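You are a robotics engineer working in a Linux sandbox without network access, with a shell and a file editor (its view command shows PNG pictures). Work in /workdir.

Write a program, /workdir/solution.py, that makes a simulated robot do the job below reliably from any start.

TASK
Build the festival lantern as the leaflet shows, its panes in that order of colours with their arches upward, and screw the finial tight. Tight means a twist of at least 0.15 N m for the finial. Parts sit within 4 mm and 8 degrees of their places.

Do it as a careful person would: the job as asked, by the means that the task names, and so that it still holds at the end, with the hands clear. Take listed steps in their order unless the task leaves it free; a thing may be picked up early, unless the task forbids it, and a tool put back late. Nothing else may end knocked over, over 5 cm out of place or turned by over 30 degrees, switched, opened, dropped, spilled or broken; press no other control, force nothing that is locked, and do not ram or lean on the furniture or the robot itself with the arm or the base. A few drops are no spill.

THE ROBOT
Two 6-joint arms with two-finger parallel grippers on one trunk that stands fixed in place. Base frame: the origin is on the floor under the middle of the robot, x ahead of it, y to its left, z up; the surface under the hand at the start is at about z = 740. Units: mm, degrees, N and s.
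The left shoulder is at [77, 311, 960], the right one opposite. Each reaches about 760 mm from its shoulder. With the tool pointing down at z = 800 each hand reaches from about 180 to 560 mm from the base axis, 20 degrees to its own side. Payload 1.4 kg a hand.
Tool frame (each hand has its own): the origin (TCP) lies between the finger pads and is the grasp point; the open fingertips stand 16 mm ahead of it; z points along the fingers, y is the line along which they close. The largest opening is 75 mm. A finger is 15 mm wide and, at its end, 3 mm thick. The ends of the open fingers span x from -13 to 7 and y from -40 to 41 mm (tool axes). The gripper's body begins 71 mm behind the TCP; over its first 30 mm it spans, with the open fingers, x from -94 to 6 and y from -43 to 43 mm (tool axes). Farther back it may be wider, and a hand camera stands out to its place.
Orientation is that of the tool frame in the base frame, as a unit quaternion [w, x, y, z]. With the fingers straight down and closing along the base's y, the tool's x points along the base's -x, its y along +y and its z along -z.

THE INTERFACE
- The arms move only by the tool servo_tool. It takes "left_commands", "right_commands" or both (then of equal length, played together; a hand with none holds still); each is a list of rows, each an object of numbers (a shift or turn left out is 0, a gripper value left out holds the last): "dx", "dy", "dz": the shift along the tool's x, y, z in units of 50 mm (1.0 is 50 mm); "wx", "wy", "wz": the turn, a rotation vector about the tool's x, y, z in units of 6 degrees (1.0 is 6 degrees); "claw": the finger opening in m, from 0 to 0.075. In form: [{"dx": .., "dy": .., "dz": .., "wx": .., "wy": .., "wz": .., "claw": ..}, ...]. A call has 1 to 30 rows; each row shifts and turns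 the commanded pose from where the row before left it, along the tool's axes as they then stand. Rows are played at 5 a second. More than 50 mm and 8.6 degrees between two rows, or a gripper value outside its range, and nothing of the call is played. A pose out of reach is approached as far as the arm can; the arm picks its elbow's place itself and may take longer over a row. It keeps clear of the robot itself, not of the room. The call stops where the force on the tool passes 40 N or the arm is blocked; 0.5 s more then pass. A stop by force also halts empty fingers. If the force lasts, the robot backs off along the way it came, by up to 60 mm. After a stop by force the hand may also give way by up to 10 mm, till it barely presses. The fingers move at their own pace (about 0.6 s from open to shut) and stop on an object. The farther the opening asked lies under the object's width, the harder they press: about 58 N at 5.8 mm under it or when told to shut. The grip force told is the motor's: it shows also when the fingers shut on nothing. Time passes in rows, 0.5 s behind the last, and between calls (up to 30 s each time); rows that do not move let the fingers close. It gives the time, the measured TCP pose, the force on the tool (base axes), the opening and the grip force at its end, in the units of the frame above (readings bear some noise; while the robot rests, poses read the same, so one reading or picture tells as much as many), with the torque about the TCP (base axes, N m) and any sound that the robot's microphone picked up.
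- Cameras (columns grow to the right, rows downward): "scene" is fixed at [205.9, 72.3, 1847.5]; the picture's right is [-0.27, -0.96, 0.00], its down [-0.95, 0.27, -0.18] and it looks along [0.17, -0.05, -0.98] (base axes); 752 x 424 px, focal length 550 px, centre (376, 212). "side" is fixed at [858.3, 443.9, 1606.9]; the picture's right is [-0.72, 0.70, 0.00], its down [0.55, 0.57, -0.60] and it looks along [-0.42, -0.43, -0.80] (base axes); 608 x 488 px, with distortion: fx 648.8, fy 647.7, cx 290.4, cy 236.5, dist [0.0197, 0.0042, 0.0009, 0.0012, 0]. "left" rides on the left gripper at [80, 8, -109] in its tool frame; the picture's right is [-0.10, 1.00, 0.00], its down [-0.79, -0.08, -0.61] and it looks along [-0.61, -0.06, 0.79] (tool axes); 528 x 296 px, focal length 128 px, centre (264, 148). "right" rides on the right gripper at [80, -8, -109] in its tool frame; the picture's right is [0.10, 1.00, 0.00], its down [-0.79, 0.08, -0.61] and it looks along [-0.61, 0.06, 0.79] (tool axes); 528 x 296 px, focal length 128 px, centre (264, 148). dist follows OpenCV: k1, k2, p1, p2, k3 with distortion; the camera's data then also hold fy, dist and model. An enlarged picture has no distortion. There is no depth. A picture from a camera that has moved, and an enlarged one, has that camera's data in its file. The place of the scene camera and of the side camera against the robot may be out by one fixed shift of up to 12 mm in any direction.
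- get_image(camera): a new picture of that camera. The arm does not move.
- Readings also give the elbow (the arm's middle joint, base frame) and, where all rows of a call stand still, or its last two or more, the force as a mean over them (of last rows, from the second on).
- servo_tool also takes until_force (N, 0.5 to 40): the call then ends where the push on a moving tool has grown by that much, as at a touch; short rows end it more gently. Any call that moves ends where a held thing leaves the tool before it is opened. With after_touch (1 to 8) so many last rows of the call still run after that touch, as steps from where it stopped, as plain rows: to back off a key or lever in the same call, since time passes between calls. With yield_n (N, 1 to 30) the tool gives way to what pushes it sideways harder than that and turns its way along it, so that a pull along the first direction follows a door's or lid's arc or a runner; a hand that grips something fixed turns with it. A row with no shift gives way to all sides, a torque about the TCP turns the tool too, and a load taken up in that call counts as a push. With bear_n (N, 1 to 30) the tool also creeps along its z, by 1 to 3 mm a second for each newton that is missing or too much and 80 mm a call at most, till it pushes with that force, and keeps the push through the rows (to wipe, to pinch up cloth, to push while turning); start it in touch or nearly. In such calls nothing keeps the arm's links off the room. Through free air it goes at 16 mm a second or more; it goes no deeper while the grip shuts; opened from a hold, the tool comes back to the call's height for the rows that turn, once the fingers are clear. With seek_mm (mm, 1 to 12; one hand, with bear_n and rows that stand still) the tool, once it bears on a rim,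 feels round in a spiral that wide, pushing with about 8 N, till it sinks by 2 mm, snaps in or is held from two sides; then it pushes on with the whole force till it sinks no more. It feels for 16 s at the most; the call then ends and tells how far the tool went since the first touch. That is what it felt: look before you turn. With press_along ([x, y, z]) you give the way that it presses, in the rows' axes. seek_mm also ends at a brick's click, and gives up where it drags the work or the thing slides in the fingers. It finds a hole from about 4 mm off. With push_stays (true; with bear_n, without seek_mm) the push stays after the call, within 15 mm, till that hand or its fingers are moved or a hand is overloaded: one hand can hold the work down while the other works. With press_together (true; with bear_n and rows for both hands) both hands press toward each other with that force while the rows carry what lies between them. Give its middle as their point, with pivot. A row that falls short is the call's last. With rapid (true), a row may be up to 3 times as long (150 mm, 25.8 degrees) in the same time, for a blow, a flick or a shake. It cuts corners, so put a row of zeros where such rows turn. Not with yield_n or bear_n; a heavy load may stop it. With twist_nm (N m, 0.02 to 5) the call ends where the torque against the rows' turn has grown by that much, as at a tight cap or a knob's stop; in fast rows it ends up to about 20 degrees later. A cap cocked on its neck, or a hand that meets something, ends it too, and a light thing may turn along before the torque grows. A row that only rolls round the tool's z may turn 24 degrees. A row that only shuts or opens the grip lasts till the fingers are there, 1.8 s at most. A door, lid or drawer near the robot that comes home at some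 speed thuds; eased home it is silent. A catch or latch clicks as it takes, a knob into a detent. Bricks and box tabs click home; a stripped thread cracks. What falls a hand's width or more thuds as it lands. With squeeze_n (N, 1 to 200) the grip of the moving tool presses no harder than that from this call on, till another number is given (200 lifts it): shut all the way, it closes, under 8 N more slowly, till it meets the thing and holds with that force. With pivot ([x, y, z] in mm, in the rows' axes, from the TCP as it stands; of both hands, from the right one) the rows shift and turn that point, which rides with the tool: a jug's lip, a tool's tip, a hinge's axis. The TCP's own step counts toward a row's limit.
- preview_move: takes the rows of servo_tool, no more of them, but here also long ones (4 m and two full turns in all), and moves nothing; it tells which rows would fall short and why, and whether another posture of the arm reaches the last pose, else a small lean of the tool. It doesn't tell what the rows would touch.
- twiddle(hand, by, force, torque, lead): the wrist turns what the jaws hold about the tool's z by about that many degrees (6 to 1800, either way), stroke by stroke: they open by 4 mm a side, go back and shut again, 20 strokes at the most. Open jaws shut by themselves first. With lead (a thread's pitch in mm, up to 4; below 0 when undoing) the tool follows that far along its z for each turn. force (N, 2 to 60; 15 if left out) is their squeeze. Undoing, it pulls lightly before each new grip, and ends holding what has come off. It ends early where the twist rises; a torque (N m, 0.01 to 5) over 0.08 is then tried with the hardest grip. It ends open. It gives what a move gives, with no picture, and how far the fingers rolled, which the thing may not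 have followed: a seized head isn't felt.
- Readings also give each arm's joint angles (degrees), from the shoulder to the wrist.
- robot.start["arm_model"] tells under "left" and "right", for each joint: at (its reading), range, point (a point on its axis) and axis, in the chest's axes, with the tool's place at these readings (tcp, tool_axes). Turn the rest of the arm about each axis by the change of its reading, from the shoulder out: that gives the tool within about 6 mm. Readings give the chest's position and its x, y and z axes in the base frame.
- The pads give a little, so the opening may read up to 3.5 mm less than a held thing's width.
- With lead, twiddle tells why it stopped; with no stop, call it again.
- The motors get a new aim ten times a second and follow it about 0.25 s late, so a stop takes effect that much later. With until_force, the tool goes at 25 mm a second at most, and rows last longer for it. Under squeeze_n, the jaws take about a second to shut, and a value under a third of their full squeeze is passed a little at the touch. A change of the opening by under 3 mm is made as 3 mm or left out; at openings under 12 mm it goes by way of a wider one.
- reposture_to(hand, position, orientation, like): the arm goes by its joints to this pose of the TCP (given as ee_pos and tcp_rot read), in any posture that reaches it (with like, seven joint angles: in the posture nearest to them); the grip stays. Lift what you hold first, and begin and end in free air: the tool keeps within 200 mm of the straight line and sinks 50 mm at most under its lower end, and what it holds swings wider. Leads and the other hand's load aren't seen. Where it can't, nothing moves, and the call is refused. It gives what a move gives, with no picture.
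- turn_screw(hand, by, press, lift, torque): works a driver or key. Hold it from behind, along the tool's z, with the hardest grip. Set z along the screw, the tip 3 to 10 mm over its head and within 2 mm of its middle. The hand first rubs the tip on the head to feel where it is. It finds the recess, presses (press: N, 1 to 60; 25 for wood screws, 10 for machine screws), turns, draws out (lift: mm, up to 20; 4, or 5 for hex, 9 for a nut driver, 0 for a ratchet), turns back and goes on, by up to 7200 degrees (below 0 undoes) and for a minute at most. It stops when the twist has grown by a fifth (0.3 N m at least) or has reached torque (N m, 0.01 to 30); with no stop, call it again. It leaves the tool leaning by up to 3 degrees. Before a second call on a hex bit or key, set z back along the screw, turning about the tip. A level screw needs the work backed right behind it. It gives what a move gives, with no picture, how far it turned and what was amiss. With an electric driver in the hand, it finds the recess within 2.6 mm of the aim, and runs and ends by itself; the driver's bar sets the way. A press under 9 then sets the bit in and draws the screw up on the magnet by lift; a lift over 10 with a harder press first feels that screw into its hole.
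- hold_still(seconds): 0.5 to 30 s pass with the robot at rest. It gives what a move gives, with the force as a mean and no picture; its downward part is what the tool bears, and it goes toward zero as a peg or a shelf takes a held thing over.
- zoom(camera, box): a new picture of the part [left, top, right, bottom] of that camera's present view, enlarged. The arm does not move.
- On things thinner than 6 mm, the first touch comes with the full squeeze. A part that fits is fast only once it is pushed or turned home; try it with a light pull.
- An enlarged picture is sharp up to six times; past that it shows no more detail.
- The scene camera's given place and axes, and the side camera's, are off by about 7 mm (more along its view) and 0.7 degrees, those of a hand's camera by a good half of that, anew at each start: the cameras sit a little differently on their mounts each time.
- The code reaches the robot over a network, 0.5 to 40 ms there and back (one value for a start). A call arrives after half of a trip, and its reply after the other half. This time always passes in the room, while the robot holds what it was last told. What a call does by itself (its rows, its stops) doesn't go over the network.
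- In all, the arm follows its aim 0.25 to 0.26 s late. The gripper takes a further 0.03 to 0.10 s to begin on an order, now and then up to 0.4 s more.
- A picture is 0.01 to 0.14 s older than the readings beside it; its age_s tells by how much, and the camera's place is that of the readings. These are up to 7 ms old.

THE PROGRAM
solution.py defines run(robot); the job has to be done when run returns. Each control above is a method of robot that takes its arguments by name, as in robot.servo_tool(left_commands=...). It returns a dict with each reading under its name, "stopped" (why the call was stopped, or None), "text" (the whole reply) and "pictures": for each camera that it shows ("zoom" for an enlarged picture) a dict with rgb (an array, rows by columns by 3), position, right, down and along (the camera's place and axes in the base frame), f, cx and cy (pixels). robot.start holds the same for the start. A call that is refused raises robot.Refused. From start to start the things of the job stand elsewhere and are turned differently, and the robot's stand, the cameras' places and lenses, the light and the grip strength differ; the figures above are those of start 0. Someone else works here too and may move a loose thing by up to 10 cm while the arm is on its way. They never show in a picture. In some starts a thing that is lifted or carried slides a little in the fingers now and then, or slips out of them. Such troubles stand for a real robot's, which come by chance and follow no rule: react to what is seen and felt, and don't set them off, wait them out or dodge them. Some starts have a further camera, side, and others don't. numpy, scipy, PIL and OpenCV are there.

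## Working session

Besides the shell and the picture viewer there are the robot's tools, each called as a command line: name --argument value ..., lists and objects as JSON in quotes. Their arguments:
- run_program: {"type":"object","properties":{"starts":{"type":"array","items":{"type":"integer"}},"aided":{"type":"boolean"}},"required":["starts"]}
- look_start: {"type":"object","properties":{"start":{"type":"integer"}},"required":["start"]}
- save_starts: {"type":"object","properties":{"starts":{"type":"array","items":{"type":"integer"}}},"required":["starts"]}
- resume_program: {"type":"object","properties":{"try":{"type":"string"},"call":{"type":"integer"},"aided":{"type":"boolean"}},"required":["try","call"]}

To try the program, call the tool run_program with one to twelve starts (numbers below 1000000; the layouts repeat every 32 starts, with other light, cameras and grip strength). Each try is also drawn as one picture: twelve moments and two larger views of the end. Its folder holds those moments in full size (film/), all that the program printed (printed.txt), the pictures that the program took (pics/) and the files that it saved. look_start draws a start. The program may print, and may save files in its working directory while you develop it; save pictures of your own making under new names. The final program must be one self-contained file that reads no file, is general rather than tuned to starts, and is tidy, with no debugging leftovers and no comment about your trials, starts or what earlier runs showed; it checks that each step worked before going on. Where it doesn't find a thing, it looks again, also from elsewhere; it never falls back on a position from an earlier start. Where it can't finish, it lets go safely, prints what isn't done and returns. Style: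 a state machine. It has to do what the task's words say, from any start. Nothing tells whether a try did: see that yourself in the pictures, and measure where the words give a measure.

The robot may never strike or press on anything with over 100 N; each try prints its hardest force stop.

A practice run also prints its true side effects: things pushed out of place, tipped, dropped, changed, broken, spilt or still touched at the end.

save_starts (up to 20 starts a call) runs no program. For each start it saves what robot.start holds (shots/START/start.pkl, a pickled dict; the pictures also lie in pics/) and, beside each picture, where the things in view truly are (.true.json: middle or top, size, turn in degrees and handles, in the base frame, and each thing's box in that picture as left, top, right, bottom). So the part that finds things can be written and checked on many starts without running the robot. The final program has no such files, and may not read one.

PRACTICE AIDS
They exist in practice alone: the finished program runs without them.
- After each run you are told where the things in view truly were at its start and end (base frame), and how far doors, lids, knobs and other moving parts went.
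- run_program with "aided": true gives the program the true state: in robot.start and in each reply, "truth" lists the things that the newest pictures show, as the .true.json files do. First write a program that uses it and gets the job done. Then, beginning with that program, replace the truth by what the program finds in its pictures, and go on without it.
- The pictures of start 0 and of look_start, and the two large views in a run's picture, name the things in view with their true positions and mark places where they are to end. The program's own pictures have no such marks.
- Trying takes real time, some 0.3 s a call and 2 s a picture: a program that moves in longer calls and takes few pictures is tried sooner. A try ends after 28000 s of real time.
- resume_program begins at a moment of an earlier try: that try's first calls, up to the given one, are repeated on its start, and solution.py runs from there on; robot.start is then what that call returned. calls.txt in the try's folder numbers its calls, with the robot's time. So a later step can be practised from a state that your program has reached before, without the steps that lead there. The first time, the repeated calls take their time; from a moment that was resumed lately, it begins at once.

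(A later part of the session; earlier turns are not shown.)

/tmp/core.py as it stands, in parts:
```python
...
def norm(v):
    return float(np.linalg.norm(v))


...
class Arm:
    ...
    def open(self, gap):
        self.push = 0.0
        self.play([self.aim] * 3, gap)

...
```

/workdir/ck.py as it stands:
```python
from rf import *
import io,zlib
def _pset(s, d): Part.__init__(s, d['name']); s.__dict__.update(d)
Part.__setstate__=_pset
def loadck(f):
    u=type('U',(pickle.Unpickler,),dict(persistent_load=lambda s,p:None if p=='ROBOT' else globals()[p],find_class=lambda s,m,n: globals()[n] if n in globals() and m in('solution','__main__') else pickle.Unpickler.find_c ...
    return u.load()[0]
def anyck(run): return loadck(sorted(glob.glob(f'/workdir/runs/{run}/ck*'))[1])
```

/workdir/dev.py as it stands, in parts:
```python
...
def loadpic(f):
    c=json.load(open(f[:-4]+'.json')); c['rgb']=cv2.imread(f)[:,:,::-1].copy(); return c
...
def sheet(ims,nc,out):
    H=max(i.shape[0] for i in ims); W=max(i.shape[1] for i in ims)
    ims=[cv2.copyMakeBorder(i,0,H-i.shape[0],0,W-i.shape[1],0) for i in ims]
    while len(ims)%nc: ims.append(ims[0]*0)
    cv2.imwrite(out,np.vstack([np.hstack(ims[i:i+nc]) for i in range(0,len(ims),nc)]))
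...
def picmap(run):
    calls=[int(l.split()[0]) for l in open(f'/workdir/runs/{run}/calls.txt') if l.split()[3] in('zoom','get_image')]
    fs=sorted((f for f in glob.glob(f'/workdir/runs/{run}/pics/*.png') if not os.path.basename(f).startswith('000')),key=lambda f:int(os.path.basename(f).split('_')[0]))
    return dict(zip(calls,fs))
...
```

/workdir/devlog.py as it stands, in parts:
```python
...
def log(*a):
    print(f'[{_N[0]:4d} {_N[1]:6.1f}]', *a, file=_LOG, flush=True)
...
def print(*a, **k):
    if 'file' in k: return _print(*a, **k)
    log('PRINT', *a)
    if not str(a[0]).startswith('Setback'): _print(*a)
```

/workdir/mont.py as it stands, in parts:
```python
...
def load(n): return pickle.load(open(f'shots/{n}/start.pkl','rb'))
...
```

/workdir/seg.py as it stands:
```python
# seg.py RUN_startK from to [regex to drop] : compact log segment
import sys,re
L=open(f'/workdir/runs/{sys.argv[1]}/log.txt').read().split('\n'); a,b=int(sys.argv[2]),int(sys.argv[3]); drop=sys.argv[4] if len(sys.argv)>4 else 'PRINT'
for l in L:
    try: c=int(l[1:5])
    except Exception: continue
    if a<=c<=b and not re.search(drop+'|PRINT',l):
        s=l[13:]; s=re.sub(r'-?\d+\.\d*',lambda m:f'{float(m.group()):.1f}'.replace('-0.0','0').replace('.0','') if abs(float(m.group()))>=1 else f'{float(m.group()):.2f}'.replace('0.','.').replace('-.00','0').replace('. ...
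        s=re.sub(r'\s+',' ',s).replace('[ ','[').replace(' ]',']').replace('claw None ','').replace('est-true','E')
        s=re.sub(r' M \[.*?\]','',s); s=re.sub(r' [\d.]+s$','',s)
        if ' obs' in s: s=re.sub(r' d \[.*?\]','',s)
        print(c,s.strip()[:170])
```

```bash
cd /workdir && cp -r src src_055; for d in runs/055_start*; do echo "== $d"; grep -E "SETBACK|thud|CRASH" $d/log.txt | sed 's/; the commanded.*//; s/stopped in row [0-9]* ([a-z ]*)://' | cut -c1-130 | head -22; done
```

```text
== runs/055_start226
[ 623  685.9]    TEXT heard: thud
[ 624  687.0] SETBACK carry the left arm was stopped:  the held thing left the tool
[ 676  739.2] SETBACK search the blue is not to be seen
[ 733  799.3] SETBACK search the blue is not to be seen
[ 790  858.6] SETBACK search the blue is not to be seen
== runs/055_start227
== runs/055_start230
== runs/055_start231
[ 228  261.4] SETBACK carry the right arm was stopped:  the held thing left the tool
[1200 1171.3] SETBACK fetch the finial is not where it was
[1206 1177.5] SETBACK nudge no hand can bring the finial to its place
== runs/055_start235
[1049 1012.8] SETBACK fetch the right arm was stopped: it has touched something
== runs/055_start236
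[  68   96.3] SETBACK carry the holder is not to be seen in the hand
[  74  103.2] SETBACK carry the holder is not to be seen in the hand
[ 164  199.4] SETBACK carry the candle is not to be seen in the hand
[ 254  248.9] SETBACK fit the candle is not to be seen in the hand
[ 329  334.7] SETBACK carry the pillar is not to be seen in the hand
[ 337  341.3] SETBACK carry the pillar is not to be seen in the hand
[ 378  386.7] SETBACK fetch the pillar has slid in the fingers
[ 384  391.4] SETBACK carry the pillar is not to be seen in the hand
[ 396  404.7] SETBACK carry the pillar is not to be seen in the hand
[ 462  456.0] SETBACK fit the pillar has slid in the fingers
== runs/055_start238
[ 608  614.6] SETBACK fit the left arm cannot reach there
[ 616  625.8] SETBACK carry the green has slid in the fingers
[ 999  981.5] SETBACK fetch the ring is not where it was
== runs/055_start239
== runs/055_start241
[  54   75.4] SETBACK fetch the holder has slid in the fingers
== runs/055_start243
[ 272  293.9] SETBACK fetch the left arm was stopped:  the held thing left the tool
[ 306  352.1] SETBACK carry the pillar is not to be seen in the hand
[ 365  422.4] SETBACK carry the left arm was stopped:  the held thing left the tool
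[ 432  500.4] SETBACK fit the pillar does not go home
[ 470  529.4] SETBACK fit the pillar does not go home
[ 498  554.4] SETBACK fit the pillar does not go home
== runs/055_start245
[ 666  709.7] SETBACK fetch the fingers have missed the pillar
[ 687  745.3] SETBACK fetch the fingers have missed the pillar
[ 718  801.4] SETBACK carry the pillar has slid in the fingers
[ 883  981.7] SETBACK fetch the pillar is not where it was
== runs/055_start246
```

View /workdir/runs/055_start226/film.png

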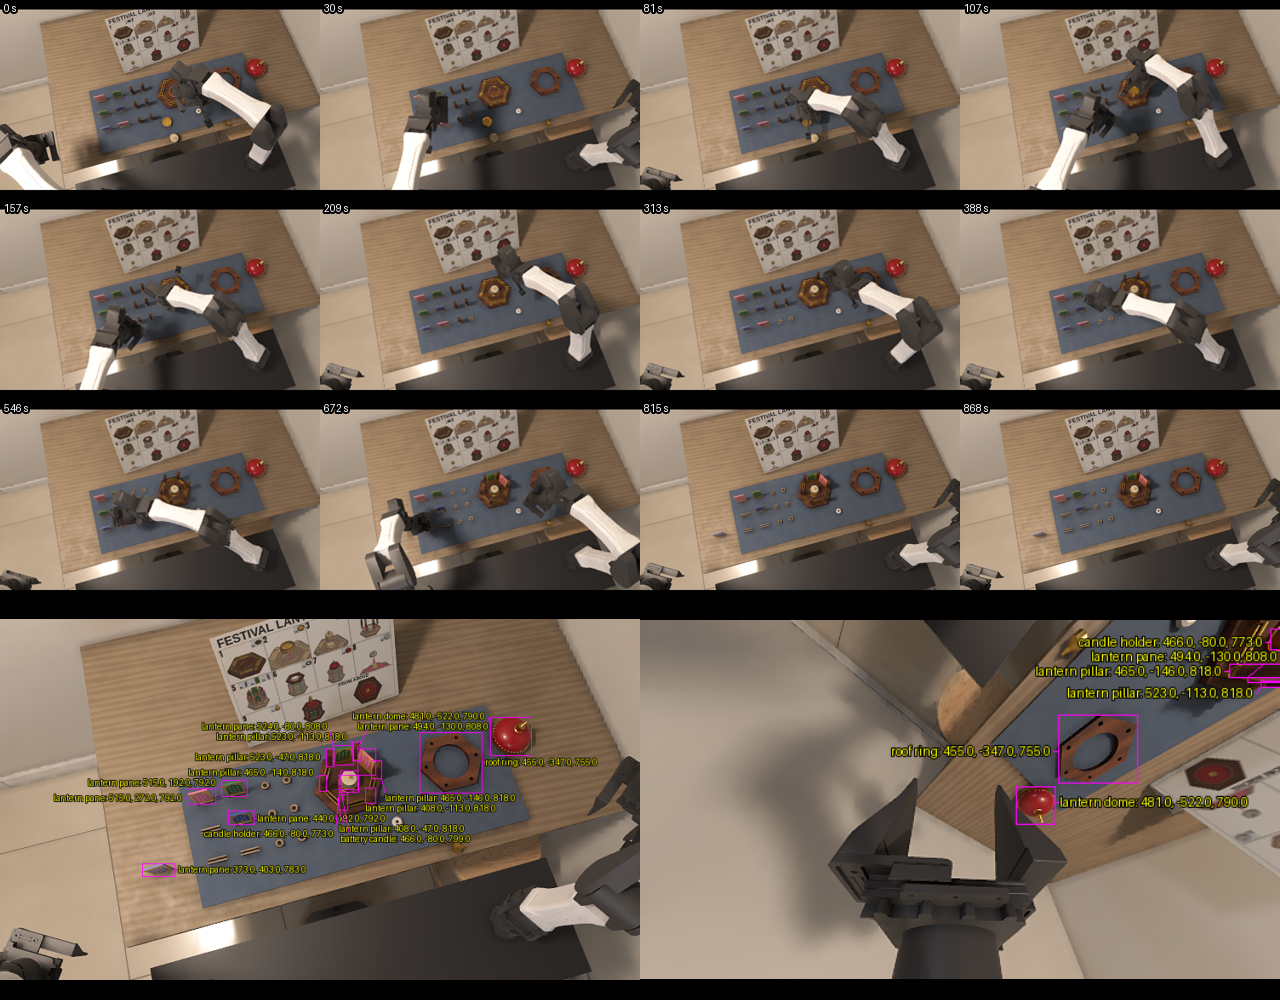

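```bash
cd /workdir && export OMP_NUM_THREADS=1 OPENBLAS_NUM_THREADS=1 && python3 seg.py 055_start226 612 680 '^[0-9]+ obs' | cut -c1-200 | head -40; grep -n "RESTS" src/*.py | cut -c1-150
```

```text
613 obs163 l tcp [-98.8 350.9 88.6] sup 647/.86
613 blue [-100 351.9 .02] ax[.11 -.04] | E [.07 -.12 .02] tilt 0 moved [-.02 -.03 .01 -.02 .10 -.01] sup 45/.77
614 play l n2 tcp [-99.5 350.6 89.2] err [.40 1.1 -.95] .23 F [.30 -.10 0] gap 18 g0
616 obs164 l tcp [-99.3 350.7 88.7] sup 683/.88
616 blue [-100.1 351.9 .02] ax[.08 0] | E [0 -.12 .02] tilt 0 moved [-.05 -.03 0 -.04 -.03 .05] sup 49/.84
617 play l n6 claw 0 {'squeeze_n': 30} tcp [-99.6 350.1 89.6] err [.09 .54 -.06] .21 F [.60 .50 1.4] gap 3.2 g31.6
618 play l n4 tcp [-98.9 349.7 104.3] err [1.1 .65 -1.6] .20 F [-.20 .20 -.90] gap 3.2 g31.9
619 play l n5 tcp [-99.7 349.2 122.4] err [.21 -.05 -.57] .31 F [0 .40 -1] gap 3.2 g31.2
621 obs165 l tcp [-99.9 348.8 123] sup 489/.89
621 blue [-99.8 350.9 33.2] ax[-.17 -.26] | E [.03 -.25 .24] tilt 0 moved [.08 -.38 -.14 -.26 .06 .18] sup 46/.92
621 STATE carry blue sb0 rt1530
622 play r n19 tcp [-279.3 -424.2 253.1] err [-.08 -2.4 1.4] .37 F [-1.1 1 -.60] gap 75 g.10
623 STOPPED stopped in row 8 (left hand): the held thing left the tool; the commanded pose is now the measured one
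623 TEXT heard: thud
624 play l n39 tcp [-63.4 317.3 189.9] err [-56.5 341.5 65.8] 54.2 F [-.60 -.40 -.30] gap 0 g40.4
624 SETBACK carry the left arm was stopped: stopped in row 8 (left hand): the held thing left the tool; the commanded pose is now the measured one
624 STATE recover blue sb1 rt1540
625 STATE search blue sb1 rt1541
626 play l n25 tcp [-279.3 596.6 256.8] err [.34 -.75 1.5] .17 F [-.60 -.50 -.90] gap 0 g39.9
633 FIND find_part False blue [-66.7 330.1 3] ax[1.9 -7.1] | E [-40.3 52.8 2.7] tilt 0 z.99 perched False moved 0
634 play r n25 claw 75 tcp [-36.2 -48.4 275.8] err [-2.1 -1.9 -.17] .40 F [.50 .10 -.60] gap 75 g.10
636 obs166 r tcp [-36 -47.3 276] sup 808/.82
640 FIND find_part False blue [-66.7 330.1 3] ax[1.9 -7.1] | E [-40.3 52.8 2.7] tilt 0 z.99 perched False moved 0
641 play r n14 claw 75 tcp [-16.4 -321.7 259.9] err [-2.3 -2.1 2.5] .48 F [-.90 .50 0] gap 75 g0
643 obs167 r tcp [-17.2 -323.4 260.8] sup 467/.79
647 FIND find_part False blue [-66.7 330.1 3] ax[1.9 -7.1] | E [-40.3 52.8 2.7] tilt 0 z.99 perched False moved 0
648 play r n16 claw 75 tcp [-165.4 -69.6 276.4] err [-2 -3.4 .56] .24 F [2 .90 -.40] gap 75 g0
650 obs168 r tcp [-165.3 -69 275.6] sup 858/.87
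654 FIND find_part False blue [-66.7 330.1 3] ax[1.9 -7.1] | E [-40.3 52.8 2.7] tilt 0 z.99 perched False moved 0
655 play r n19 tcp [-280.4 -423.9 253.4] err [-.79 -3.2 1.3] .60 F [.60 -.10 .20] gap 75 g0
656 play l n26 claw 75 tcp [-33.6 199 283.2] err [-1.5 -.33 2.6] .18 F [-.50 .20 -1.3] gap 75 g.10
658 obs169 l tcp [-38.4 199.1 284.7] sup 864/.82
662 FIND find_part False blue [-66.7 330.1 3] ax[1.9 -7.1] | E [-40.3 52.8 2.7] tilt 0 z.99 perched False moved 0
663 play l n14 claw 75 tcp [-16.4 484.3 265.6] err [-1.1 .17 .17] .33 F [-.70 -.60 -.70] gap 75 g0
665 obs170 l tcp [-16.5 486.5 264.9] sup 362/.92
669 FIND find_part False blue [-66.7 330.1 3] ax[1.9 -7.1] | E [-40.3 52.8 2.7] tilt 0 z.99 perched False moved 0
670 play l n17 claw 75 tcp [-169 216.7 280.2] err [.54 -.27 -.33] .22 F [-.40 .10 -.40] gap 75 g.20
672 obs171 l tcp [-169.6 216.1 279.8] sup 834/.87
676 FIND find_part False blue [-66.7 330.1 3] ax[1.9 -7.1] | E [-40.3 52.8 2.7] tilt 0 z.99 perched False moved 0
676 SETBACK search the blue is not to be seen
src/g_find.py:5:RESTS = {   # the ways each part can lie on even ground
src/g_find.py:74:        for rest in sorted(RESTS[self.name], key=lambda rest: abs(math.acos(rest[2, 2]) - math.acos(np.clip(axis[2], -1, 1)))):
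src/g_find.py:330:    rests, shift = RESTS[part.name], 1.5 + part.radius / 18
```

```bash
cd /workdir && python3 seg.py 055_start236 40 130 | cut -c1-200 | head -90
```

```text
40 obs6 l tcp [-176.1 81.5 73.6] sup 698/.88
40 FIND find_near True holder [-164.2 108.2 .72] ax[-.21 .07] | E [-.21 .22 .62] tilt 0 z1 perched False moved 5.4
40 STATE choose holder sb0 rt149
40 STATE plan holder sb0 rt149
40 take l at [-164 108 1] tilt40 w46 c1.1 q[21 22 145 -26 97 9] | put l at [0 0 16] tilt40 w46 c28.4 q[28 50 85 8 107 22]
40 STATE fetch holder sb0 rt152
41 play l n6 claw 64 tcp [-182.4 111.8 91.2] err [-1.1 .45 -.79] .19 F [.80 -.80 .20] gap 64 g.10
43 obs7 l tcp [-182.4 111.8 91.2] sup 819/.88
43 holder [-164.5 108.1 .71] ax[-.22 .03] | E [-.53 .10 .61] tilt 0 moved [.34 .01 0 -.03 .03 2.5] sup 189/.93
44 play l n5 tcp [-182.6 110.6 50.9] err [-.42 -.02 .26] .31 F [-.30 .30 1.7] gap 64 g.10
46 obs8 l tcp [-182.3 110.9 51.3] sup 974/.83
46 holder [-164.6 108.1 .68] ax[-.19 0] | E [-.61 .10 .58] tilt 0 moved [.07 -.04 -.03 -.04 -.02 .06] sup 207/.86
47 play l n5 tcp [-170.8 109.4 21.1] err [-.37 .14 -.21] .24 F [-.60 .60 1.2] gap 64 g0
49 obs9 l tcp [-170.7 110.4 21.2] sup 814/.77
49 holder [-164.6 108 .64] ax[-.02 -.02] | E [-.59 .04 .54] tilt 0 moved [.03 .05 -.04 -.08 -.15 .01] sup 186/.75
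50 play l n2 tcp [-171.6 109.7 21.9] err [-.27 1.1 -.08] .14 F [-.30 .60 -.10] gap 64 g0
52 obs10 l tcp [-172.2 109.4 21.5] sup 784/.76
52 holder [-164.4 108 .64] ax[.07 -.02] | E [-.37 -.01 .54] tilt 0 moved [-.17 .12 0 -.03 -.09 .01] sup 175/.71
53 play l n6 claw 0 {'squeeze_n': 30} tcp [-172.2 108.1 22.3] err [-.30 -.16 .72] .22 F [.70 .30 .20] gap 44.9 g30.5
54 play l n2 tcp [-172.8 108.2 25.3] err [-1.2 .99 -.78] .35 F [-.10 -1.3 -.50] gap 44.9 g31.4
55 play l n5 tcp [-172.7 107.1 42.4] err [-1 -.06 -.74] .25 F [.10 0 -.90] gap 44.9 g30.4
57 obs11 l tcp [-172.2 106.7 42.3] sup 868/.79
57 holder [-164.7 105.6 20.6] ax[.26 .09] | E [.35 -.35 .49] tilt 0 moved [0 .02 -.08 -.04 .10 0] sup 203/.75
57 STATE carry holder sb0 rt183
58 play l n14 tcp [-6.4 4.5 61.9] err [-1 -.23 1.1] .37 F [-.60 1 .60] gap 44.9 g31.1
59 play r n25 claw 75 tcp [-129.3 -149.3 194.7] err [2.5 -.55 .22] .26 F [-1.1 -.90 0] gap 74.9 g.10
61 obs12 r tcp [-131.1 -146.8 190.7] sup 517/.72
63 obs13 r tcp [-130.8 -146.7 191.3] sup 540/.73
66 obs14 l tcp [-7.2 3.3 62] sup 979/.44
66 holder [-1.4 -1.4 40.2] ax[.52 -.50] | E [-.32 -.49 .08] tilt 0 moved [-.07 .01 -.07 .05 .38 0] sup 128/.45
68 FIND find_in_hand False holder [-1.4 -1.4 40.2] ax[.52 -.50] | E [-.32 -.49 .08] tilt 0 z1 perched False moved 0
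68 SETBACK carry the holder is not to be seen in the hand
68 STATE recover holder sb1 rt211
68 STATE plan holder sb1 rt211
68 take l at [-165 108 1] tilt40 w46 c1.1 q[22 22 145 -26 99 12] | put l at [-1 32 16] tilt40 w46 c25.6 q[25 47 91 6 107 22]
68 STATE carry holder sb1 rt211
69 play l n12 tcp [-11.8 31.1 61.4] err [-3 -.47 .51] .41 F [0 -1.1 -.80] gap 44.9 g31.2
72 obs15 l tcp [-11.7 31.3 61] sup 1160/.45
72 holder [-3.9 31.7 39.2] ax[.23 -.12] | E [.14 -.32 .15] tilt 0 moved [.05 .02 -.07 .01 .19 0] sup 141/.48
74 FIND find_in_hand False holder [-3.9 31.7 39.2] ax[.23 -.12] | E [.14 -.32 .15] tilt 0 z1 perched False moved 0
74 SETBACK carry the holder is not to be seen in the hand
74 STATE recover holder sb2 rt223
75 play l n5 tcp [-11.5 30.8 45.7] err [-1.6 -.82 1.6] .46 F [1 .30 .30] gap 44.9 g30.8
76 play l n5 tcp [-11.2 31 62.6] err [-1.7 -.31 -1.1] .34 F [.50 0 -.60] gap 44.9 g30.7
76 STATE plan holder sb2 rt228
76 take l at [-165 108 1] tilt40 w46 c1.1 q[22 22 145 -25 99 12] | put l at [-170 100 0] tilt40 w46 c1.1 q[24 22 145 -26 99 11]
76 STATE carry holder sb2 rt230
77 play l n13 tcp [-179.4 101.5 42.5] err [-2.2 .22 1.4] .15 F [-.10 -.20 -.60] gap 44.9 g30
79 obs16 l tcp [-178.9 101.7 43] sup 725/.68
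79 holder [-171.3 100.4 21.2] ax[.27 -.06] | E [.69 -.61 .15] tilt 0 moved [-.03 .04 -.04 .09 .19 0] sup 198/.74
79 STATE fit holder sb2 rt239
80 play l n6 tcp [-178.6 101 23.2] err [-2.2 -.24 -.44] .15 F [-.30 0 1.1] gap 44.9 g31.3
82 obs17 l tcp [-178.8 101.4 23.5] sup 671/.66
82 holder [-171.3 100.1 1.8] ax[.60 -.04] | E [-.23 .09 .68] tilt 0 moved [0 -.05 .08 -.05 .10 0] sup 182/.68
83 play l n2 tcp [-175 100.9 21.8] err [-.16 -.20 1.7] .52 F [-3.2 2 6.7] gap 44.9 g30.7
83 STATE release holder sb2 rt249
84 play l n3 claw 64 tcp [-175.3 101.4 21.2] err [-.45 .30 1.1] .54 F [.20 -.10 1.1] gap 64 g.10
85 play l n5 tcp [-186.2 103.2 51.1] err [-1.7 -.32 -.89] .25 F [.20 .50 .40] gap 64 g0
85 STATE check holder sb2 rt251
85 STATE examine holder sb2.5 rt251
86 play l n11 tcp [-154.9 81.5 105.8] err [-.59 .39 .51] .28 F [.30 .40 -.50] gap 64 g0
88 obs18 l tcp [-154.6 80.3 106.1] sup 356/.84
89 play l n11 tcp [-146.4 99.1 106.1] err [-.74 .16 1.1] .53 F [.60 -1.3 -.60] gap 64 g0
91 obs19 l tcp [-146.6 99.7 105.8] sup 453/.78
91 FIND find_near True holder [-167.5 98.8 .81] ax[-.14 .04] | E [-.58 -.15 .71] tilt 0 z1 perched False moved 2.8
91 STATE choose holder sb2.5 rt271
91 STATE plan holder sb2.5 rt271
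91 take l at [-168 99 1] tilt20 w46 c2.7 q[19 29 121 13 80 -28] | put l at [0 0 16] tilt20 w46 c26.9 q[24 66 48 46 88 -5]
91 STATE fetch holder sb2.5 rt273
92 play l n12 claw 64 tcp [-174.5 106.1 95.6] err [-1.3 .42 1.4] .21 F [.20 -1.4 0] gap 64 g.10
94 obs20 l tcp [-174.3 105.4 95.5] sup 568/.86
94 holder [-167.6 98.9 .80] ax[-.13 .12] | E [-.60 -.04 .70] tilt 0 moved [-.04 .10 -.01 -.07 -.01 -.27] sup 181/.92
95 play l n5 tcp [-173.7 106.8 54.8] err [-.90 1.1 1.4] .16 F [.40 .70 -.30] gap 64 g.10
97 obs21 l tcp [-173.8 106.7 55] sup 573/.82
97 holder [-167.6 99 .79] ax[-.16 .16] | E [-.68 .06 .69] tilt 0 moved [-.10 .08 -.01 -.04 -.03 -.02] sup 200/.86
98 play l n6 tcp [-171.2 100.9 22.5] err [-1.7 .22 .63] .16 F [-.20 .50 -.30] gap 64 g.10
100 obs22 l tcp [-170.7 101 22.5] sup 590/.78
100 holder [-167.8 99.2 .76] ax[-.21 .15] | E [-.81 .21 .66] tilt 0 moved [-.15 .13 -.03 .02 -.05 .04] sup 210/.81
101 play l n2 tcp [-170 101.5 23] err [-1.7 -.21 -.03] .20 F [-1.2 .30 0] gap 64 g0
103 obs23 l tcp [-170.5 101.3 22.8] sup 596/.80
103 holder [-167.7 99 .76] ax[-.26 .14] | E [-.76 .05 .66] tilt 0 moved [.08 -.15 0 .02 -.04 .03] sup 211/.83
104 play l n6 claw 0 {'squeeze_n': 30} tcp [-170.4 101.4 23] err [-1.6 -.11 .17] .16 F [.30 .10 .40] gap 44.9 g31.3
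105 play l n2 tcp [-170.6 101.6 26.4] err [-2.5 .31 -.57] .37 F [-.20 0 -.10] gap 44.9 g30.8
106 play l n5 tcp [-170.2 102 44.4] err [-2 .50 .31] .32 F [1.2 -1.2 -.90] gap 44.9 g30.6
108 obs24 l tcp [-170 102.1 44.1] sup 562/.79
108 holder [-167.7 99.5 22.9] ax[-.21 .03] | E [-.69 .49 .84] tilt 0 moved [.03 .01 1.1 -.14 .15 0] sup 222/.77
108 STATE carry holder sb2.5 rt299
109 play l n14 tcp [-5.6 -1.3 61.5] err [-1.6 -.94 1.3] .38 F [-1.3 1.3 -1.1] gap 44.9 g31.3
112 obs25 l tcp [-5.5 -.55 61.6] sup 1347/.55
112 holder [-1.9 -.38 40.5] ax[.20 0] | E [-.94 .62 .41] tilt 0 moved [.06 .10 .08 -.06 .17 0] sup 220/.65
```

```bash
cd /workdir && cat ov.py | head -20; python3 ov.py 055_start236 13 14; grep -E "obs[0-9]+ r " runs/055_start236/log.txt | awk '{for(i=1;i<=NF;i++) if($i=="sup") printf "%s ", $(i+1)}' | cut -c1-900
```

```text
# ov.py RUN_startK n1 n2 ... : stack overlays into v/a.png  (S=scale)
import cv2,numpy as np,sys,os
a=[cv2.imread(f'runs/{sys.argv[1]}/o{int(n):03d}.jpg') for n in sys.argv[2:]]
for x,n in zip(a,sys.argv[2:]): cv2.putText(x,n,(3,14),0,0.5,(0,255,255),1)
w=max(x.shape[1] for x in a); s=float(os.environ.get('S',1))
im=np.vstack([np.pad(x,((0,0),(0,w-x.shape[1]),(0,0))) for x in a])
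cv2.imwrite('v/a.png',cv2.resize(im,None,fx=s,fy=s,interpolation=cv2.INTER_AREA))
418/0.53 517/0.72 540/0.73 537/0.70 531/0.69 130/0.16 127/0.16 234/0.59 297/0.61 136/0.67 304/0.68 289/0.85 309/0.81 263/0.66 298/0.76 275/0.79 464/0.91 154/0.90 387/0.86 539/0.90 576/0.91 546/0.88 521/0.91 1354/0.87 1563/0.85 1555/0.85 1509/0.85 1622/0.84 1707/0.85 1117/0.82 1036/0.80 1008/0.77 1171/0.84 1168/0.85 938/0.89 923/0.88 784/0.88 788/0.88 873/0.84 889/0.85 713/0.86 694/0.84 767/0.88 721/0.87 573/0.80 601/0.85 1293/0.73 1249/0.74 1273/0.75 1256/0.74 1136/0.79 1081/0.81 1091/0.81 23/1.00 105/0.85 167/0.82 220/0.68 235/0.69 240/0.65 893/0.64 830/0.62 827/0.61 901/0.67 942/0.68 690/0.71 673/0.70 91/0.90 177/0.75 183/0.85 280/0.71 243/0.73 209/0.72 236/0.79 310/0.73 306/0.74 311/0.74 321/0.73 312/0.75 353/0.73 434/0.65 376/0.66 366/0.65 320/0.86 234/0.84 279/0.74 277/0.75 311/0.73 291/0.69 218/0.68 286/0.65 219/0.54 165/0.46 153/0.44 167/0.48 154/0.54 
```

View /workdir/v/a.png

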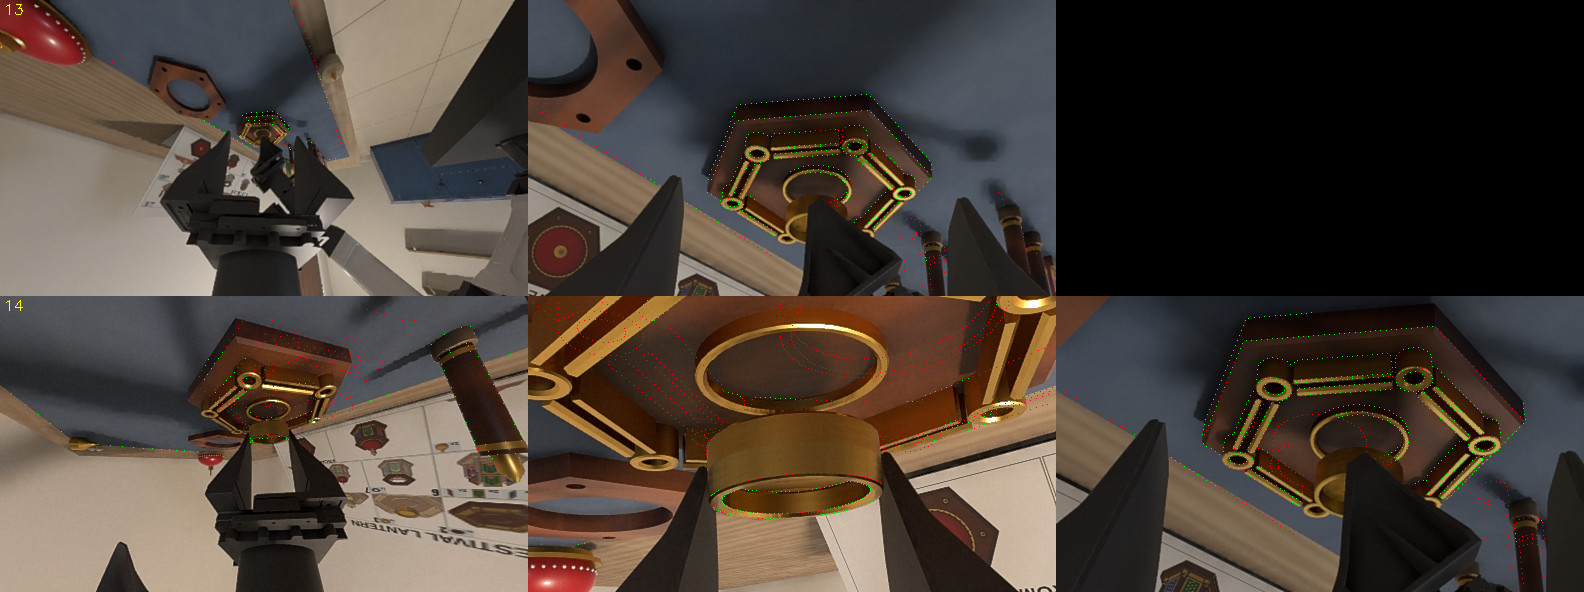

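```bash
cd /workdir && grep -E " obs[0-9]+ |play" runs/055_start236/log.txt | head -14 | cut -c1-170; grep -E " obs[0-9]+ r" runs/055_start236/log.txt | head -16 | cut -c1-150; export OMP_NUM_THREADS=1; python3 - <<'E'
import pickle,numpy as np,glob
np.set_printoptions(precision=1,suppress=True)
O=[o for o in pickle.load(open('runs/055_start236/obs.pkl','rb')) if o['n']>0]
last=None
for o in O:
    b=o['base'][:2,3]
    if last is None or np.linalg.norm(b-last)>3: print(o['n'],o['call'],o['side'],b)
    last=b
print('other runs: max base jump')
for r in sorted(glob.glob('runs/05[15]_start*')+glob.glob('runs/04[89]_start*')):
    O=[o for o in pickle.load(open(r+'/obs.pkl','rb')) if o['n']>0]; B=np.array([o['base'][:2,3] for o in O]); d=np.linalg.norm(np.diff(B,axis=0),axis=1)
    if d.max()>3: print(r,[(O[i+1]['n'],O[i+1]['side'],round(float(d[i]))) for i in np.flatnonzero(d>3)][:8])
E
python3 ov.py 055_start236 4 5 12
```

```text
[   2    3.7]    play l n12 claw None  tcp [-374.    439.46  251.6 ] err [-0.02 -0.25 -0.15] 0.20 F [-0.1 -0.2  1.1] M [-0.03 -0.02  0.01] gap 74.9 g0.1
[   3    9.1]    play r n24 claw None  tcp [-375.85 -525.67  252.39] err [-1.54  0.58  1.3 ] 0.25 F [ 0.6 -0.6 -0.5] M [-0.01 -0.03  0.01] gap 74.9 g0.1
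[  11   30.1]    play l n19 claw 50  tcp [-199.45  141.41  223.85] err [-1.88 -0.3   0.28] 0.14 F [ 0.4 -0.2  0.6] M [ 0.    0.05 -0.04] gap 50.2 g0.0
[  15   30.1]  obs1 l tcp [-196.99  130.4   212.84] d [-0.53 -9.69 12.43 -3.32  0.31 -2.11] sup 1032/0.91 0.8s
[  16   33.6]    play l n9 claw 50  tcp [-163.22   61.47  180.65] err [0.2  0.11 1.07] 0.39 F [0.5 1.1 1.1] M [0.02 0.   0.04] gap 50.2 g0.0
[  18   33.6]  obs2 l tcp [-164.12   62.39  180.05] d [ 1.4  -0.07 -0.21 -0.17  0.44 -0.09] sup 853/0.91 0.5s
[  19   37.2]    play l n12 claw 50  tcp [-184.36  131.21  173.35] err [-0.82 -0.79  0.12] 0.40 F [-0.1 -0.5  0.2] M [ 0.    0.   -0.03] gap 50.2 g0.1
[  21   37.2]  obs3 l tcp [-183.76  130.44  173.65] d [-0.59 -0.8  -0.18 -0.12 -0.24  0.21] sup 1020/0.91 0.6s
[  22   42.7]    play l n20 claw None  tcp [-379.8   430.81  253.29] err [-0.26  1.74 -1.22] 0.29 F [ 1.   0.4 -0.8] M [ 0.03  0.01 -0.01] gap 50.2 g0.2
[  23   47.0]    play r n18 claw 50  tcp [-196.93 -257.08  222.95] err [ 0.98 -0.04  0.89] 0.30 F [0.2 0.6 0. ] M [ 0.02  0.01 -0.01] gap 50.2 g0.0
[  26   49.6]    play r n9 claw 50  tcp [-167.15 -187.77  192.35] err [ 1.34 -0.24  0.  ] 0.39 F [-1.7  0.3  0.3] M [ 0.03 -0.01 -0.02] gap 50.2 g0.0
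[  29   53.0]    play r n13 claw 50  tcp [-188.54 -257.65  183.16] err [-0.09  0.6   0.05] 0.26 F [-0.8 -0.5 -0.4] M [-0.02 -0.02  0.03] gap 50.2 g0.0
[  33   53.0]  obs4 r tcp [-181.65 -253.64  168.21] d [-2.63  4.3  16.18  0.52  2.91  0.45] sup 418/0.53 1.4s
[  34   58.9]    play r n18 claw None  tcp [-366.49 -513.38  256.46] err [-0.67 -0.02  1.88] 0.40 F [1.  0.2 0.3] M [-0.03  0.    0.03] gap 50.2 g0.1
[  33   53.0]  obs4 r tcp [-181.65 -253.64  168.21] d [-2.63  4.3  16.18  0.52  2.91  0.45] sup 418/0.53 1.4s
[  61   96.3]  obs12 r tcp [-131.12 -146.84  190.68] d [ 1.01  2.98  3.94 -1.06  1.43  0.46] sup 517/0.72 1.2s
[  63   96.3]  obs13 r tcp [-130.85 -146.65  191.26] d [-0.53 -0.08 -0.41 -0.1   0.19  0.04] sup 540/0.73 0.5s
[ 157  199.4]  obs37 r tcp [-162.96 -188.88  192.82] d [-0.02 -0.93  2.2  -0.15  0.2  -0.27] sup 537/0.70 1.2s
[ 159  199.4]  obs38 r tcp [-162.57 -188.89  192.64] d [-0.14 -0.3   0.26 -0.06  0.   -0.01] sup 531/0.69 0.6s
[ 389  404.7]  obs89 r tcp [-200.1  -235.37  196.36] d [-0.81  1.38  0.   -0.28 -0.18  0.24] sup 130/0.16 1.3s
[ 391  404.7]  obs90 r tcp [-200.35 -234.59  196.31] d [-0.38  0.69  0.23 -0.09 -0.09  0.16] sup 127/0.16 1.2s
[ 479  491.0]  obs115 r tcp [-155.4  -161.79  141.53] d [0.21 0.14 0.29 0.03 0.07 0.14] sup 234/0.59 1.2s
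[ 482  495.2]  obs116 r tcp [-126.4  -132.44  173.4 ] d [-0.47  1.01  0.57 -0.1  -0.14  0.16] sup 297/0.61 0.6s
[ 485  500.8]  obs117 r tcp [   6.81 -190.6   118.42] d [-3.45  3.37 -1.66 -0.34 -0.15  0.68] sup 136/0.67 0.4s
[ 488  504.1]  obs118 r tcp [  42.57 -209.65  154.62] d [ 1.6   3.75  0.39 -0.09  0.5   0.32] sup 304/0.68 0.6s
[ 525  568.1]  obs131 r tcp [  30.57 -224.1   112.84] d [ 4.62  3.04 -2.91 -0.03  0.29  1.4 ] sup 289/0.85 1.2s
[ 528  573.0]  obs132 r tcp [   6.96 -165.21  114.41] d [-3.65 -4.41 -0.83  0.57 -0.03  0.27] sup 309/0.81 0.4s
[ 531  577.3]  obs133 r tcp [-100.47 -138.85   98.43] d [-0.9   0.62 -0.19 -0.02 -0.2   0.07] sup 263/0.66 0.5s
[ 534  581.1]  obs134 r tcp [-104.58 -162.16  132.6 ] d [ 0.73 -1.63 -3.3   0.77  0.12 -0.19] sup 298/0.76 0.5s
[ 563  633.0]  obs144 r tcp [-115.55 -191.65   96.54] d [ 13.88 -11.86  -7.9   -0.12   0.16  -0.36] sup 275/0.79 1.0s
1 15 left [ 0.4 -0.2]
4 33 right [-2.3 33.5]
5 37 left [ 0.1 -0.2]
12 61 right [-0.8 32. ]
18 88 left [-0.1 -0.1]
37 157 right [-2.4 33.9]
59 274 left [ 0.1 -0.2]
115 479 right [-2.1 34.6]
119 492 left [-0.   0.5]
131 525 right [ 4.  25.5]
135 538 left [ 0.5 -0.5]
other runs: max base jump
runs/048_start117 [(311, 'right', 3)]
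runs/055_start236 [(4, 'right', 34), (5, 'left', 34), (12, 'right', 32), (18, 'left', 32), (37, 'right', 34), (59, 'left', 35), (115, 'right', 35), (119, 'left', 34)]
runs/055_start245 [(164, 'right', 9), (188, 'left', 4)]
```

View /workdir/v/a.png

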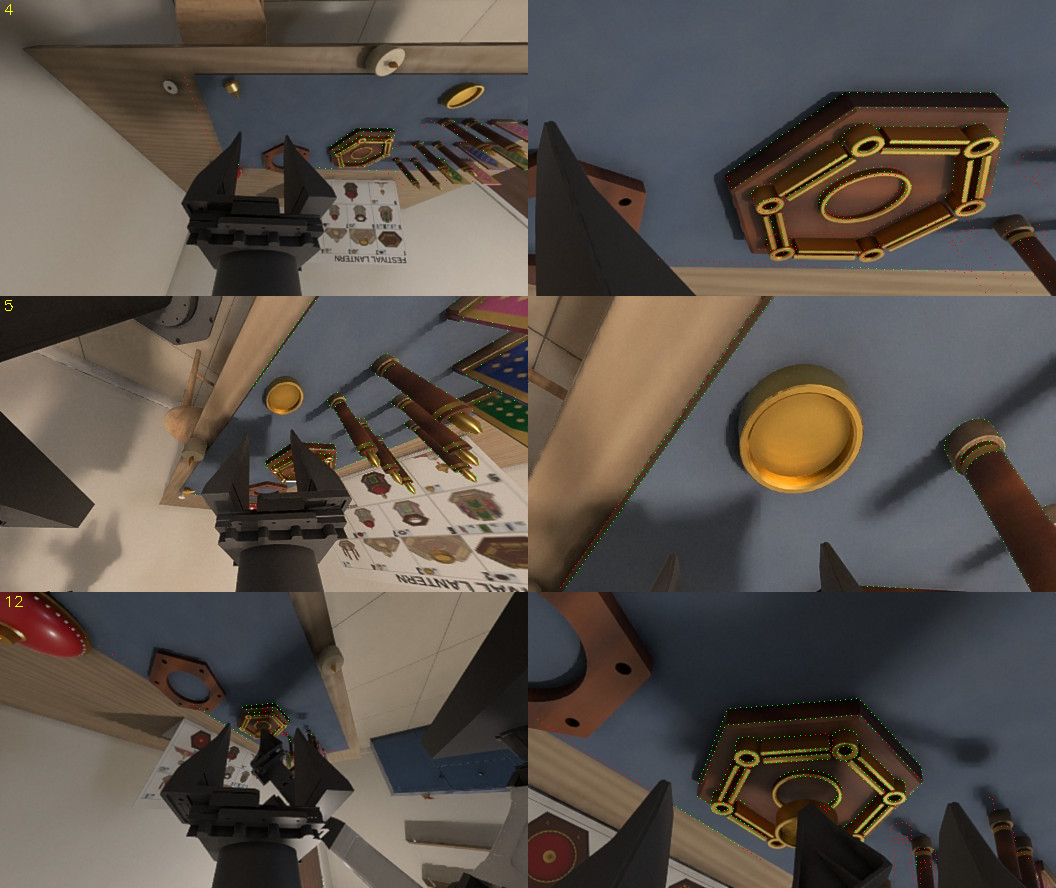

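```bash
cd /workdir && export OMP_NUM_THREADS=1 OPENBLAS_NUM_THREADS=1 && sed -n 40,60p dev.py | cut -c1-200; cat > t_cal.py <<'E'
from ck import *
run='055_start236'; pm=picmap(run)
cks=sorted(glob.glob(f'runs/{run}/ck*'))
for f in (cks[3],cks[-1]):
    j=loadck(f)
    for a in j.arms: print(f[-20:],a.side,a.faults[:6].round(1),a.faults[12:18].round(1),'mount',a.eye.body.T[:3,3].round(1))
print({c:pm[c].split('/')[-1] for c in pm if 22<c<34})
sheet([loadpic(pm[c])['rgb'][:,:,::-1] for c in (24,25,27,28,30,31)],2,'v/a.png')
for r in sorted(glob.glob('runs/05[15]_start*')):
    j=loadck(sorted(glob.glob(f'{r}/ck*'))[-1]); L=open(r+'/log.txt').read().split('\n')
    first=[[l.split('sup')[1].split()[0] for l in L if ' obs' in l and f' {s} tcp' in l and int(l[1:5])<45][:3] for s in 'lr']
    print(r[-8:],[a.faults[12:15].round().tolist() for a in j.arms],first)
E
python3 t_cal.py | cut -c1-220
```

```text
    best=None
    for f in glob.glob(f'/workdir/runs/{run}/pics/*_{o["side"]}.json'):
        d=norm(np.array(json.load(open(f))['position'])-carry(o['read'],[80,8 if o['side']=='left' else -8,-109]))
        if best is None or d<best[0]: best=(d,f[:-5]+'.png')
    return View(loadpic(best[1]),Body('c',T=o['tool']@o['mount']),o['bal'])
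@functools.cache
def picmap(run):
    calls=[int(l.split()[0]) for l in open(f'/workdir/runs/{run}/calls.txt') if l.split()[3] in('zoom','get_image')]
    fs=sorted((f for f in glob.glob(f'/workdir/runs/{run}/pics/*.png') if not os.path.basename(f).startswith('000')),key=lambda f:int(os.path.basename(f).split('_')[0]))
    return dict(zip(calls,fs))
def rebuild(run,O,k):
    "views, scene and parts of observation k"
    o=O[k]; n=len(o['cams']); d=f'/workdir/runs/{run}/pics/'; tools=[]
    def hand(o):
        t=Body('hand',hand_solids(round(o['gap'])),o['tool'].copy()); c=Body('cam',CAMERA_SOLIDS,o['mount'].copy(),t); tools.extend([t,c]); return c
    c=hand(o); vs=[]
    for j in range(n):
        f=picmap(run)[o['call']-n+1+j]
        if j==2: w=[p for p in O[:k] if p['side'] not in (o['side'],'')][-1]; vs.append(View(loadpic(f),hand(w),w['bal']))
        else: vs.append(View(loadpic(f),c,o['bal']))
    parts=[Part(n,T.copy(),s) for n,T,s,_ in o['parts']]; F=fixtures()
236/ck0040_fetch.pkl left [0.2 0.2 0.  0.  3.7 2.6] [  2.9 -15.6 -11.3   0.1  -0.4  -0.5] mount [  85.6    2.5 -111. ]
236/ck0040_fetch.pkl right [-0.   0.2  0.   1.8 -0.3  0.6] [15.4  5.6 -8.6 -0.   0.8 -0.1] mount [  82.1   -7.  -109.5]
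36/ck1840_choose.pkl left [0.2 0.3 0.1 0.4 3.4 2.9] [  4.7 -16.1 -16.    0.   -1.3  -0.7] mount [  85.6    2.5 -111. ]
36/ck1840_choose.pkl right [-1.1 -0.   0.5  3.3 -1.1  3.4] [ 21.2 -17.1 -15.2  -0.4  -0.7   1.3] mount [  82.1   -7.  -109.5]
{24: '028_right.png', 25: '029_zoom.png', 27: '032_right.png', 28: '033_zoom.png', 30: '035_right.png', 31: '036_zoom.png', 32: '037_right.png', 33: '038_zoom.png'}
start162 [[-23.0, 0.0, 8.0], [-8.0, 2.0, 2.0]] [['977/0.90', '991/0.89', '1057/0.90'], ['962/0.90', '885/0.91', '963/0.89']]
start163 [[-3.0, 4.0, -4.0], [-5.0, 7.0, -1.0]] [['1063/0.91', '802/0.91', '977/0.89'], ['1011/0.91', '914/0.89', '810/0.92']]
start164 [[-9.0, 6.0, -0.0], [8.0, 7.0, 2.0]] [['1090/0.90', '965/0.86', '1000/0.87'], ['918/0.91', '867/0.87', '893/0.91']]
start166 [[9.0, -21.0, 3.0], [0.0, -17.0, 8.0]] [['1090/0.93', '1016/0.91', '1019/0.92'], ['910/0.91', '1006/0.91', '856/0.93']]
start169 [[-0.0, -4.0, 20.0], [5.0, -9.0, 17.0]] [['937/0.86', '871/0.82', '948/0.84'], ['987/0.87', '834/0.87', '865/0.89']]
start170 [[8.0, -6.0, 10.0], [22.0, 0.0, 5.0]] [['1107/0.91', '974/0.87', '984/0.88'], ['865/0.89', '853/0.84', '895/0.90']]
start171 [[-12.0, -18.0, -1.0], [-23.0, -13.0, -1.0]] [['1037/0.92', '951/0.91', '1046/0.91'], ['834/0.88', '887/0.87', '841/0.90']]
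start172 [[-4.0, -1.0, -3.0], [21.0, -2.0, -4.0]] [['1087/0.92', '880/0.93', '973/0.91'], ['732/0.92']]
start174 [[20.0, 5.0, 18.0], [22.0, 5.0, 12.0]] [['1081/0.88', '1065/0.88', '957/0.88'], ['1073/0.86', '906/0.90', '886/0.89']]
start177 [[-7.0, 7.0, -1.0], [-18.0, 4.0, 3.0]] [['1070/0.91', '938/0.91', '1068/0.91'], ['1121/0.91', '966/0.90', '894/0.93']]
start181 [[-17.0, 2.0, -7.0], [-1.0, 0.0, -12.0]] [['1072/0.90', '1038/0.87', '1001/0.89'], ['1010/0.91', '998/0.91', '943/0.91']]
start182 [[-5.0, -5.0, 1.0], [-10.0, -6.0, 6.0]] [['1103/0.87', '1116/0.89', '955/0.89'], ['975/0.89', '915/0.87', '905/0.88']]
start226 [[-16.0, 7.0, -1.0], [-4.0, 10.0, -3.0]] [['1025/0.92', '990/0.88', '1078/0.91'], ['975/0.91', '884/0.91', '977/0.89']]
start227 [[5.0, 3.0, 9.0], [4.0, 4.0, 9.0]] [['1063/0.90', '808/0.90', '971/0.91'], ['976/0.87', '835/0.85', '752/0.89']]
start230 [[3.0, -3.0, -11.0], [-3.0, 2.0, -3.0]] [['1092/0.91', '988/0.90', '987/0.89'], ['873/0.87', '941/0.87', '823/0.90']]
start231 [[-35.0, -7.0, 5.0], [-29.0, -7.0, -2.0]] [['972/0.90', '1042/0.89', '1017/0.90'], ['1009/0.91', '919/0.93', '929/0.91']]
start235 [[25.0, -7.0, -4.0], [1.0, -2.0, 0.0]] [['1098/0.91', '969/0.91', '1031/0.91'], ['989/0.94', '950/0.92', '892/0.95']]
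start236 [[5.0, -16.0, -16.0], [21.0, -17.0, -15.0]] [['1032/0.91', '853/0.91', '1020/0.91'], ['418/0.53']]
start238 [[-17.0, -1.0, 12.0], [-9.0, 2.0, 5.0]] [['982/0.86', '1001/0.83', '946/0.85'], ['1071/0.91', '937/0.93', '935/0.92']]
start239 [[-7.0, -5.0, 0.0], [9.0, -3.0, -3.0]] [['1061/0.90', '963/0.88', '1032/0.89'], ['954/0.90', '968/0.91', '942/0.88']]
start241 [[-13.0, -13.0, 22.0], [-17.0, -17.0, 26.0]] [['1042/0.93', '940/0.92', '1067/0.90'], ['1091/0.92', '981/0.92', '892/0.95']]
start243 [[-4.0, 9.0, -3.0], [-27.0, 3.0, 3.0]] [['1090/0.93', '1025/0.92', '1054/0.92'], ['991/0.90', '980/0.91', '880/0.93']]
start245 [[-7.0, 9.0, 21.0], [12.0, 10.0, 16.0]] [['994/0.86', '978/0.82', '932/0.85'], ['1148/0.92', '984/0.92', '918/0.92']]
start246 [[5.0, -14.0, -4.0], [-2.0, -17.0, -0.0]] [['1197/0.93', '1165/0.94', '1011/0.93'], ['945/0.91', '950/0.89', '927/0.91']]
```

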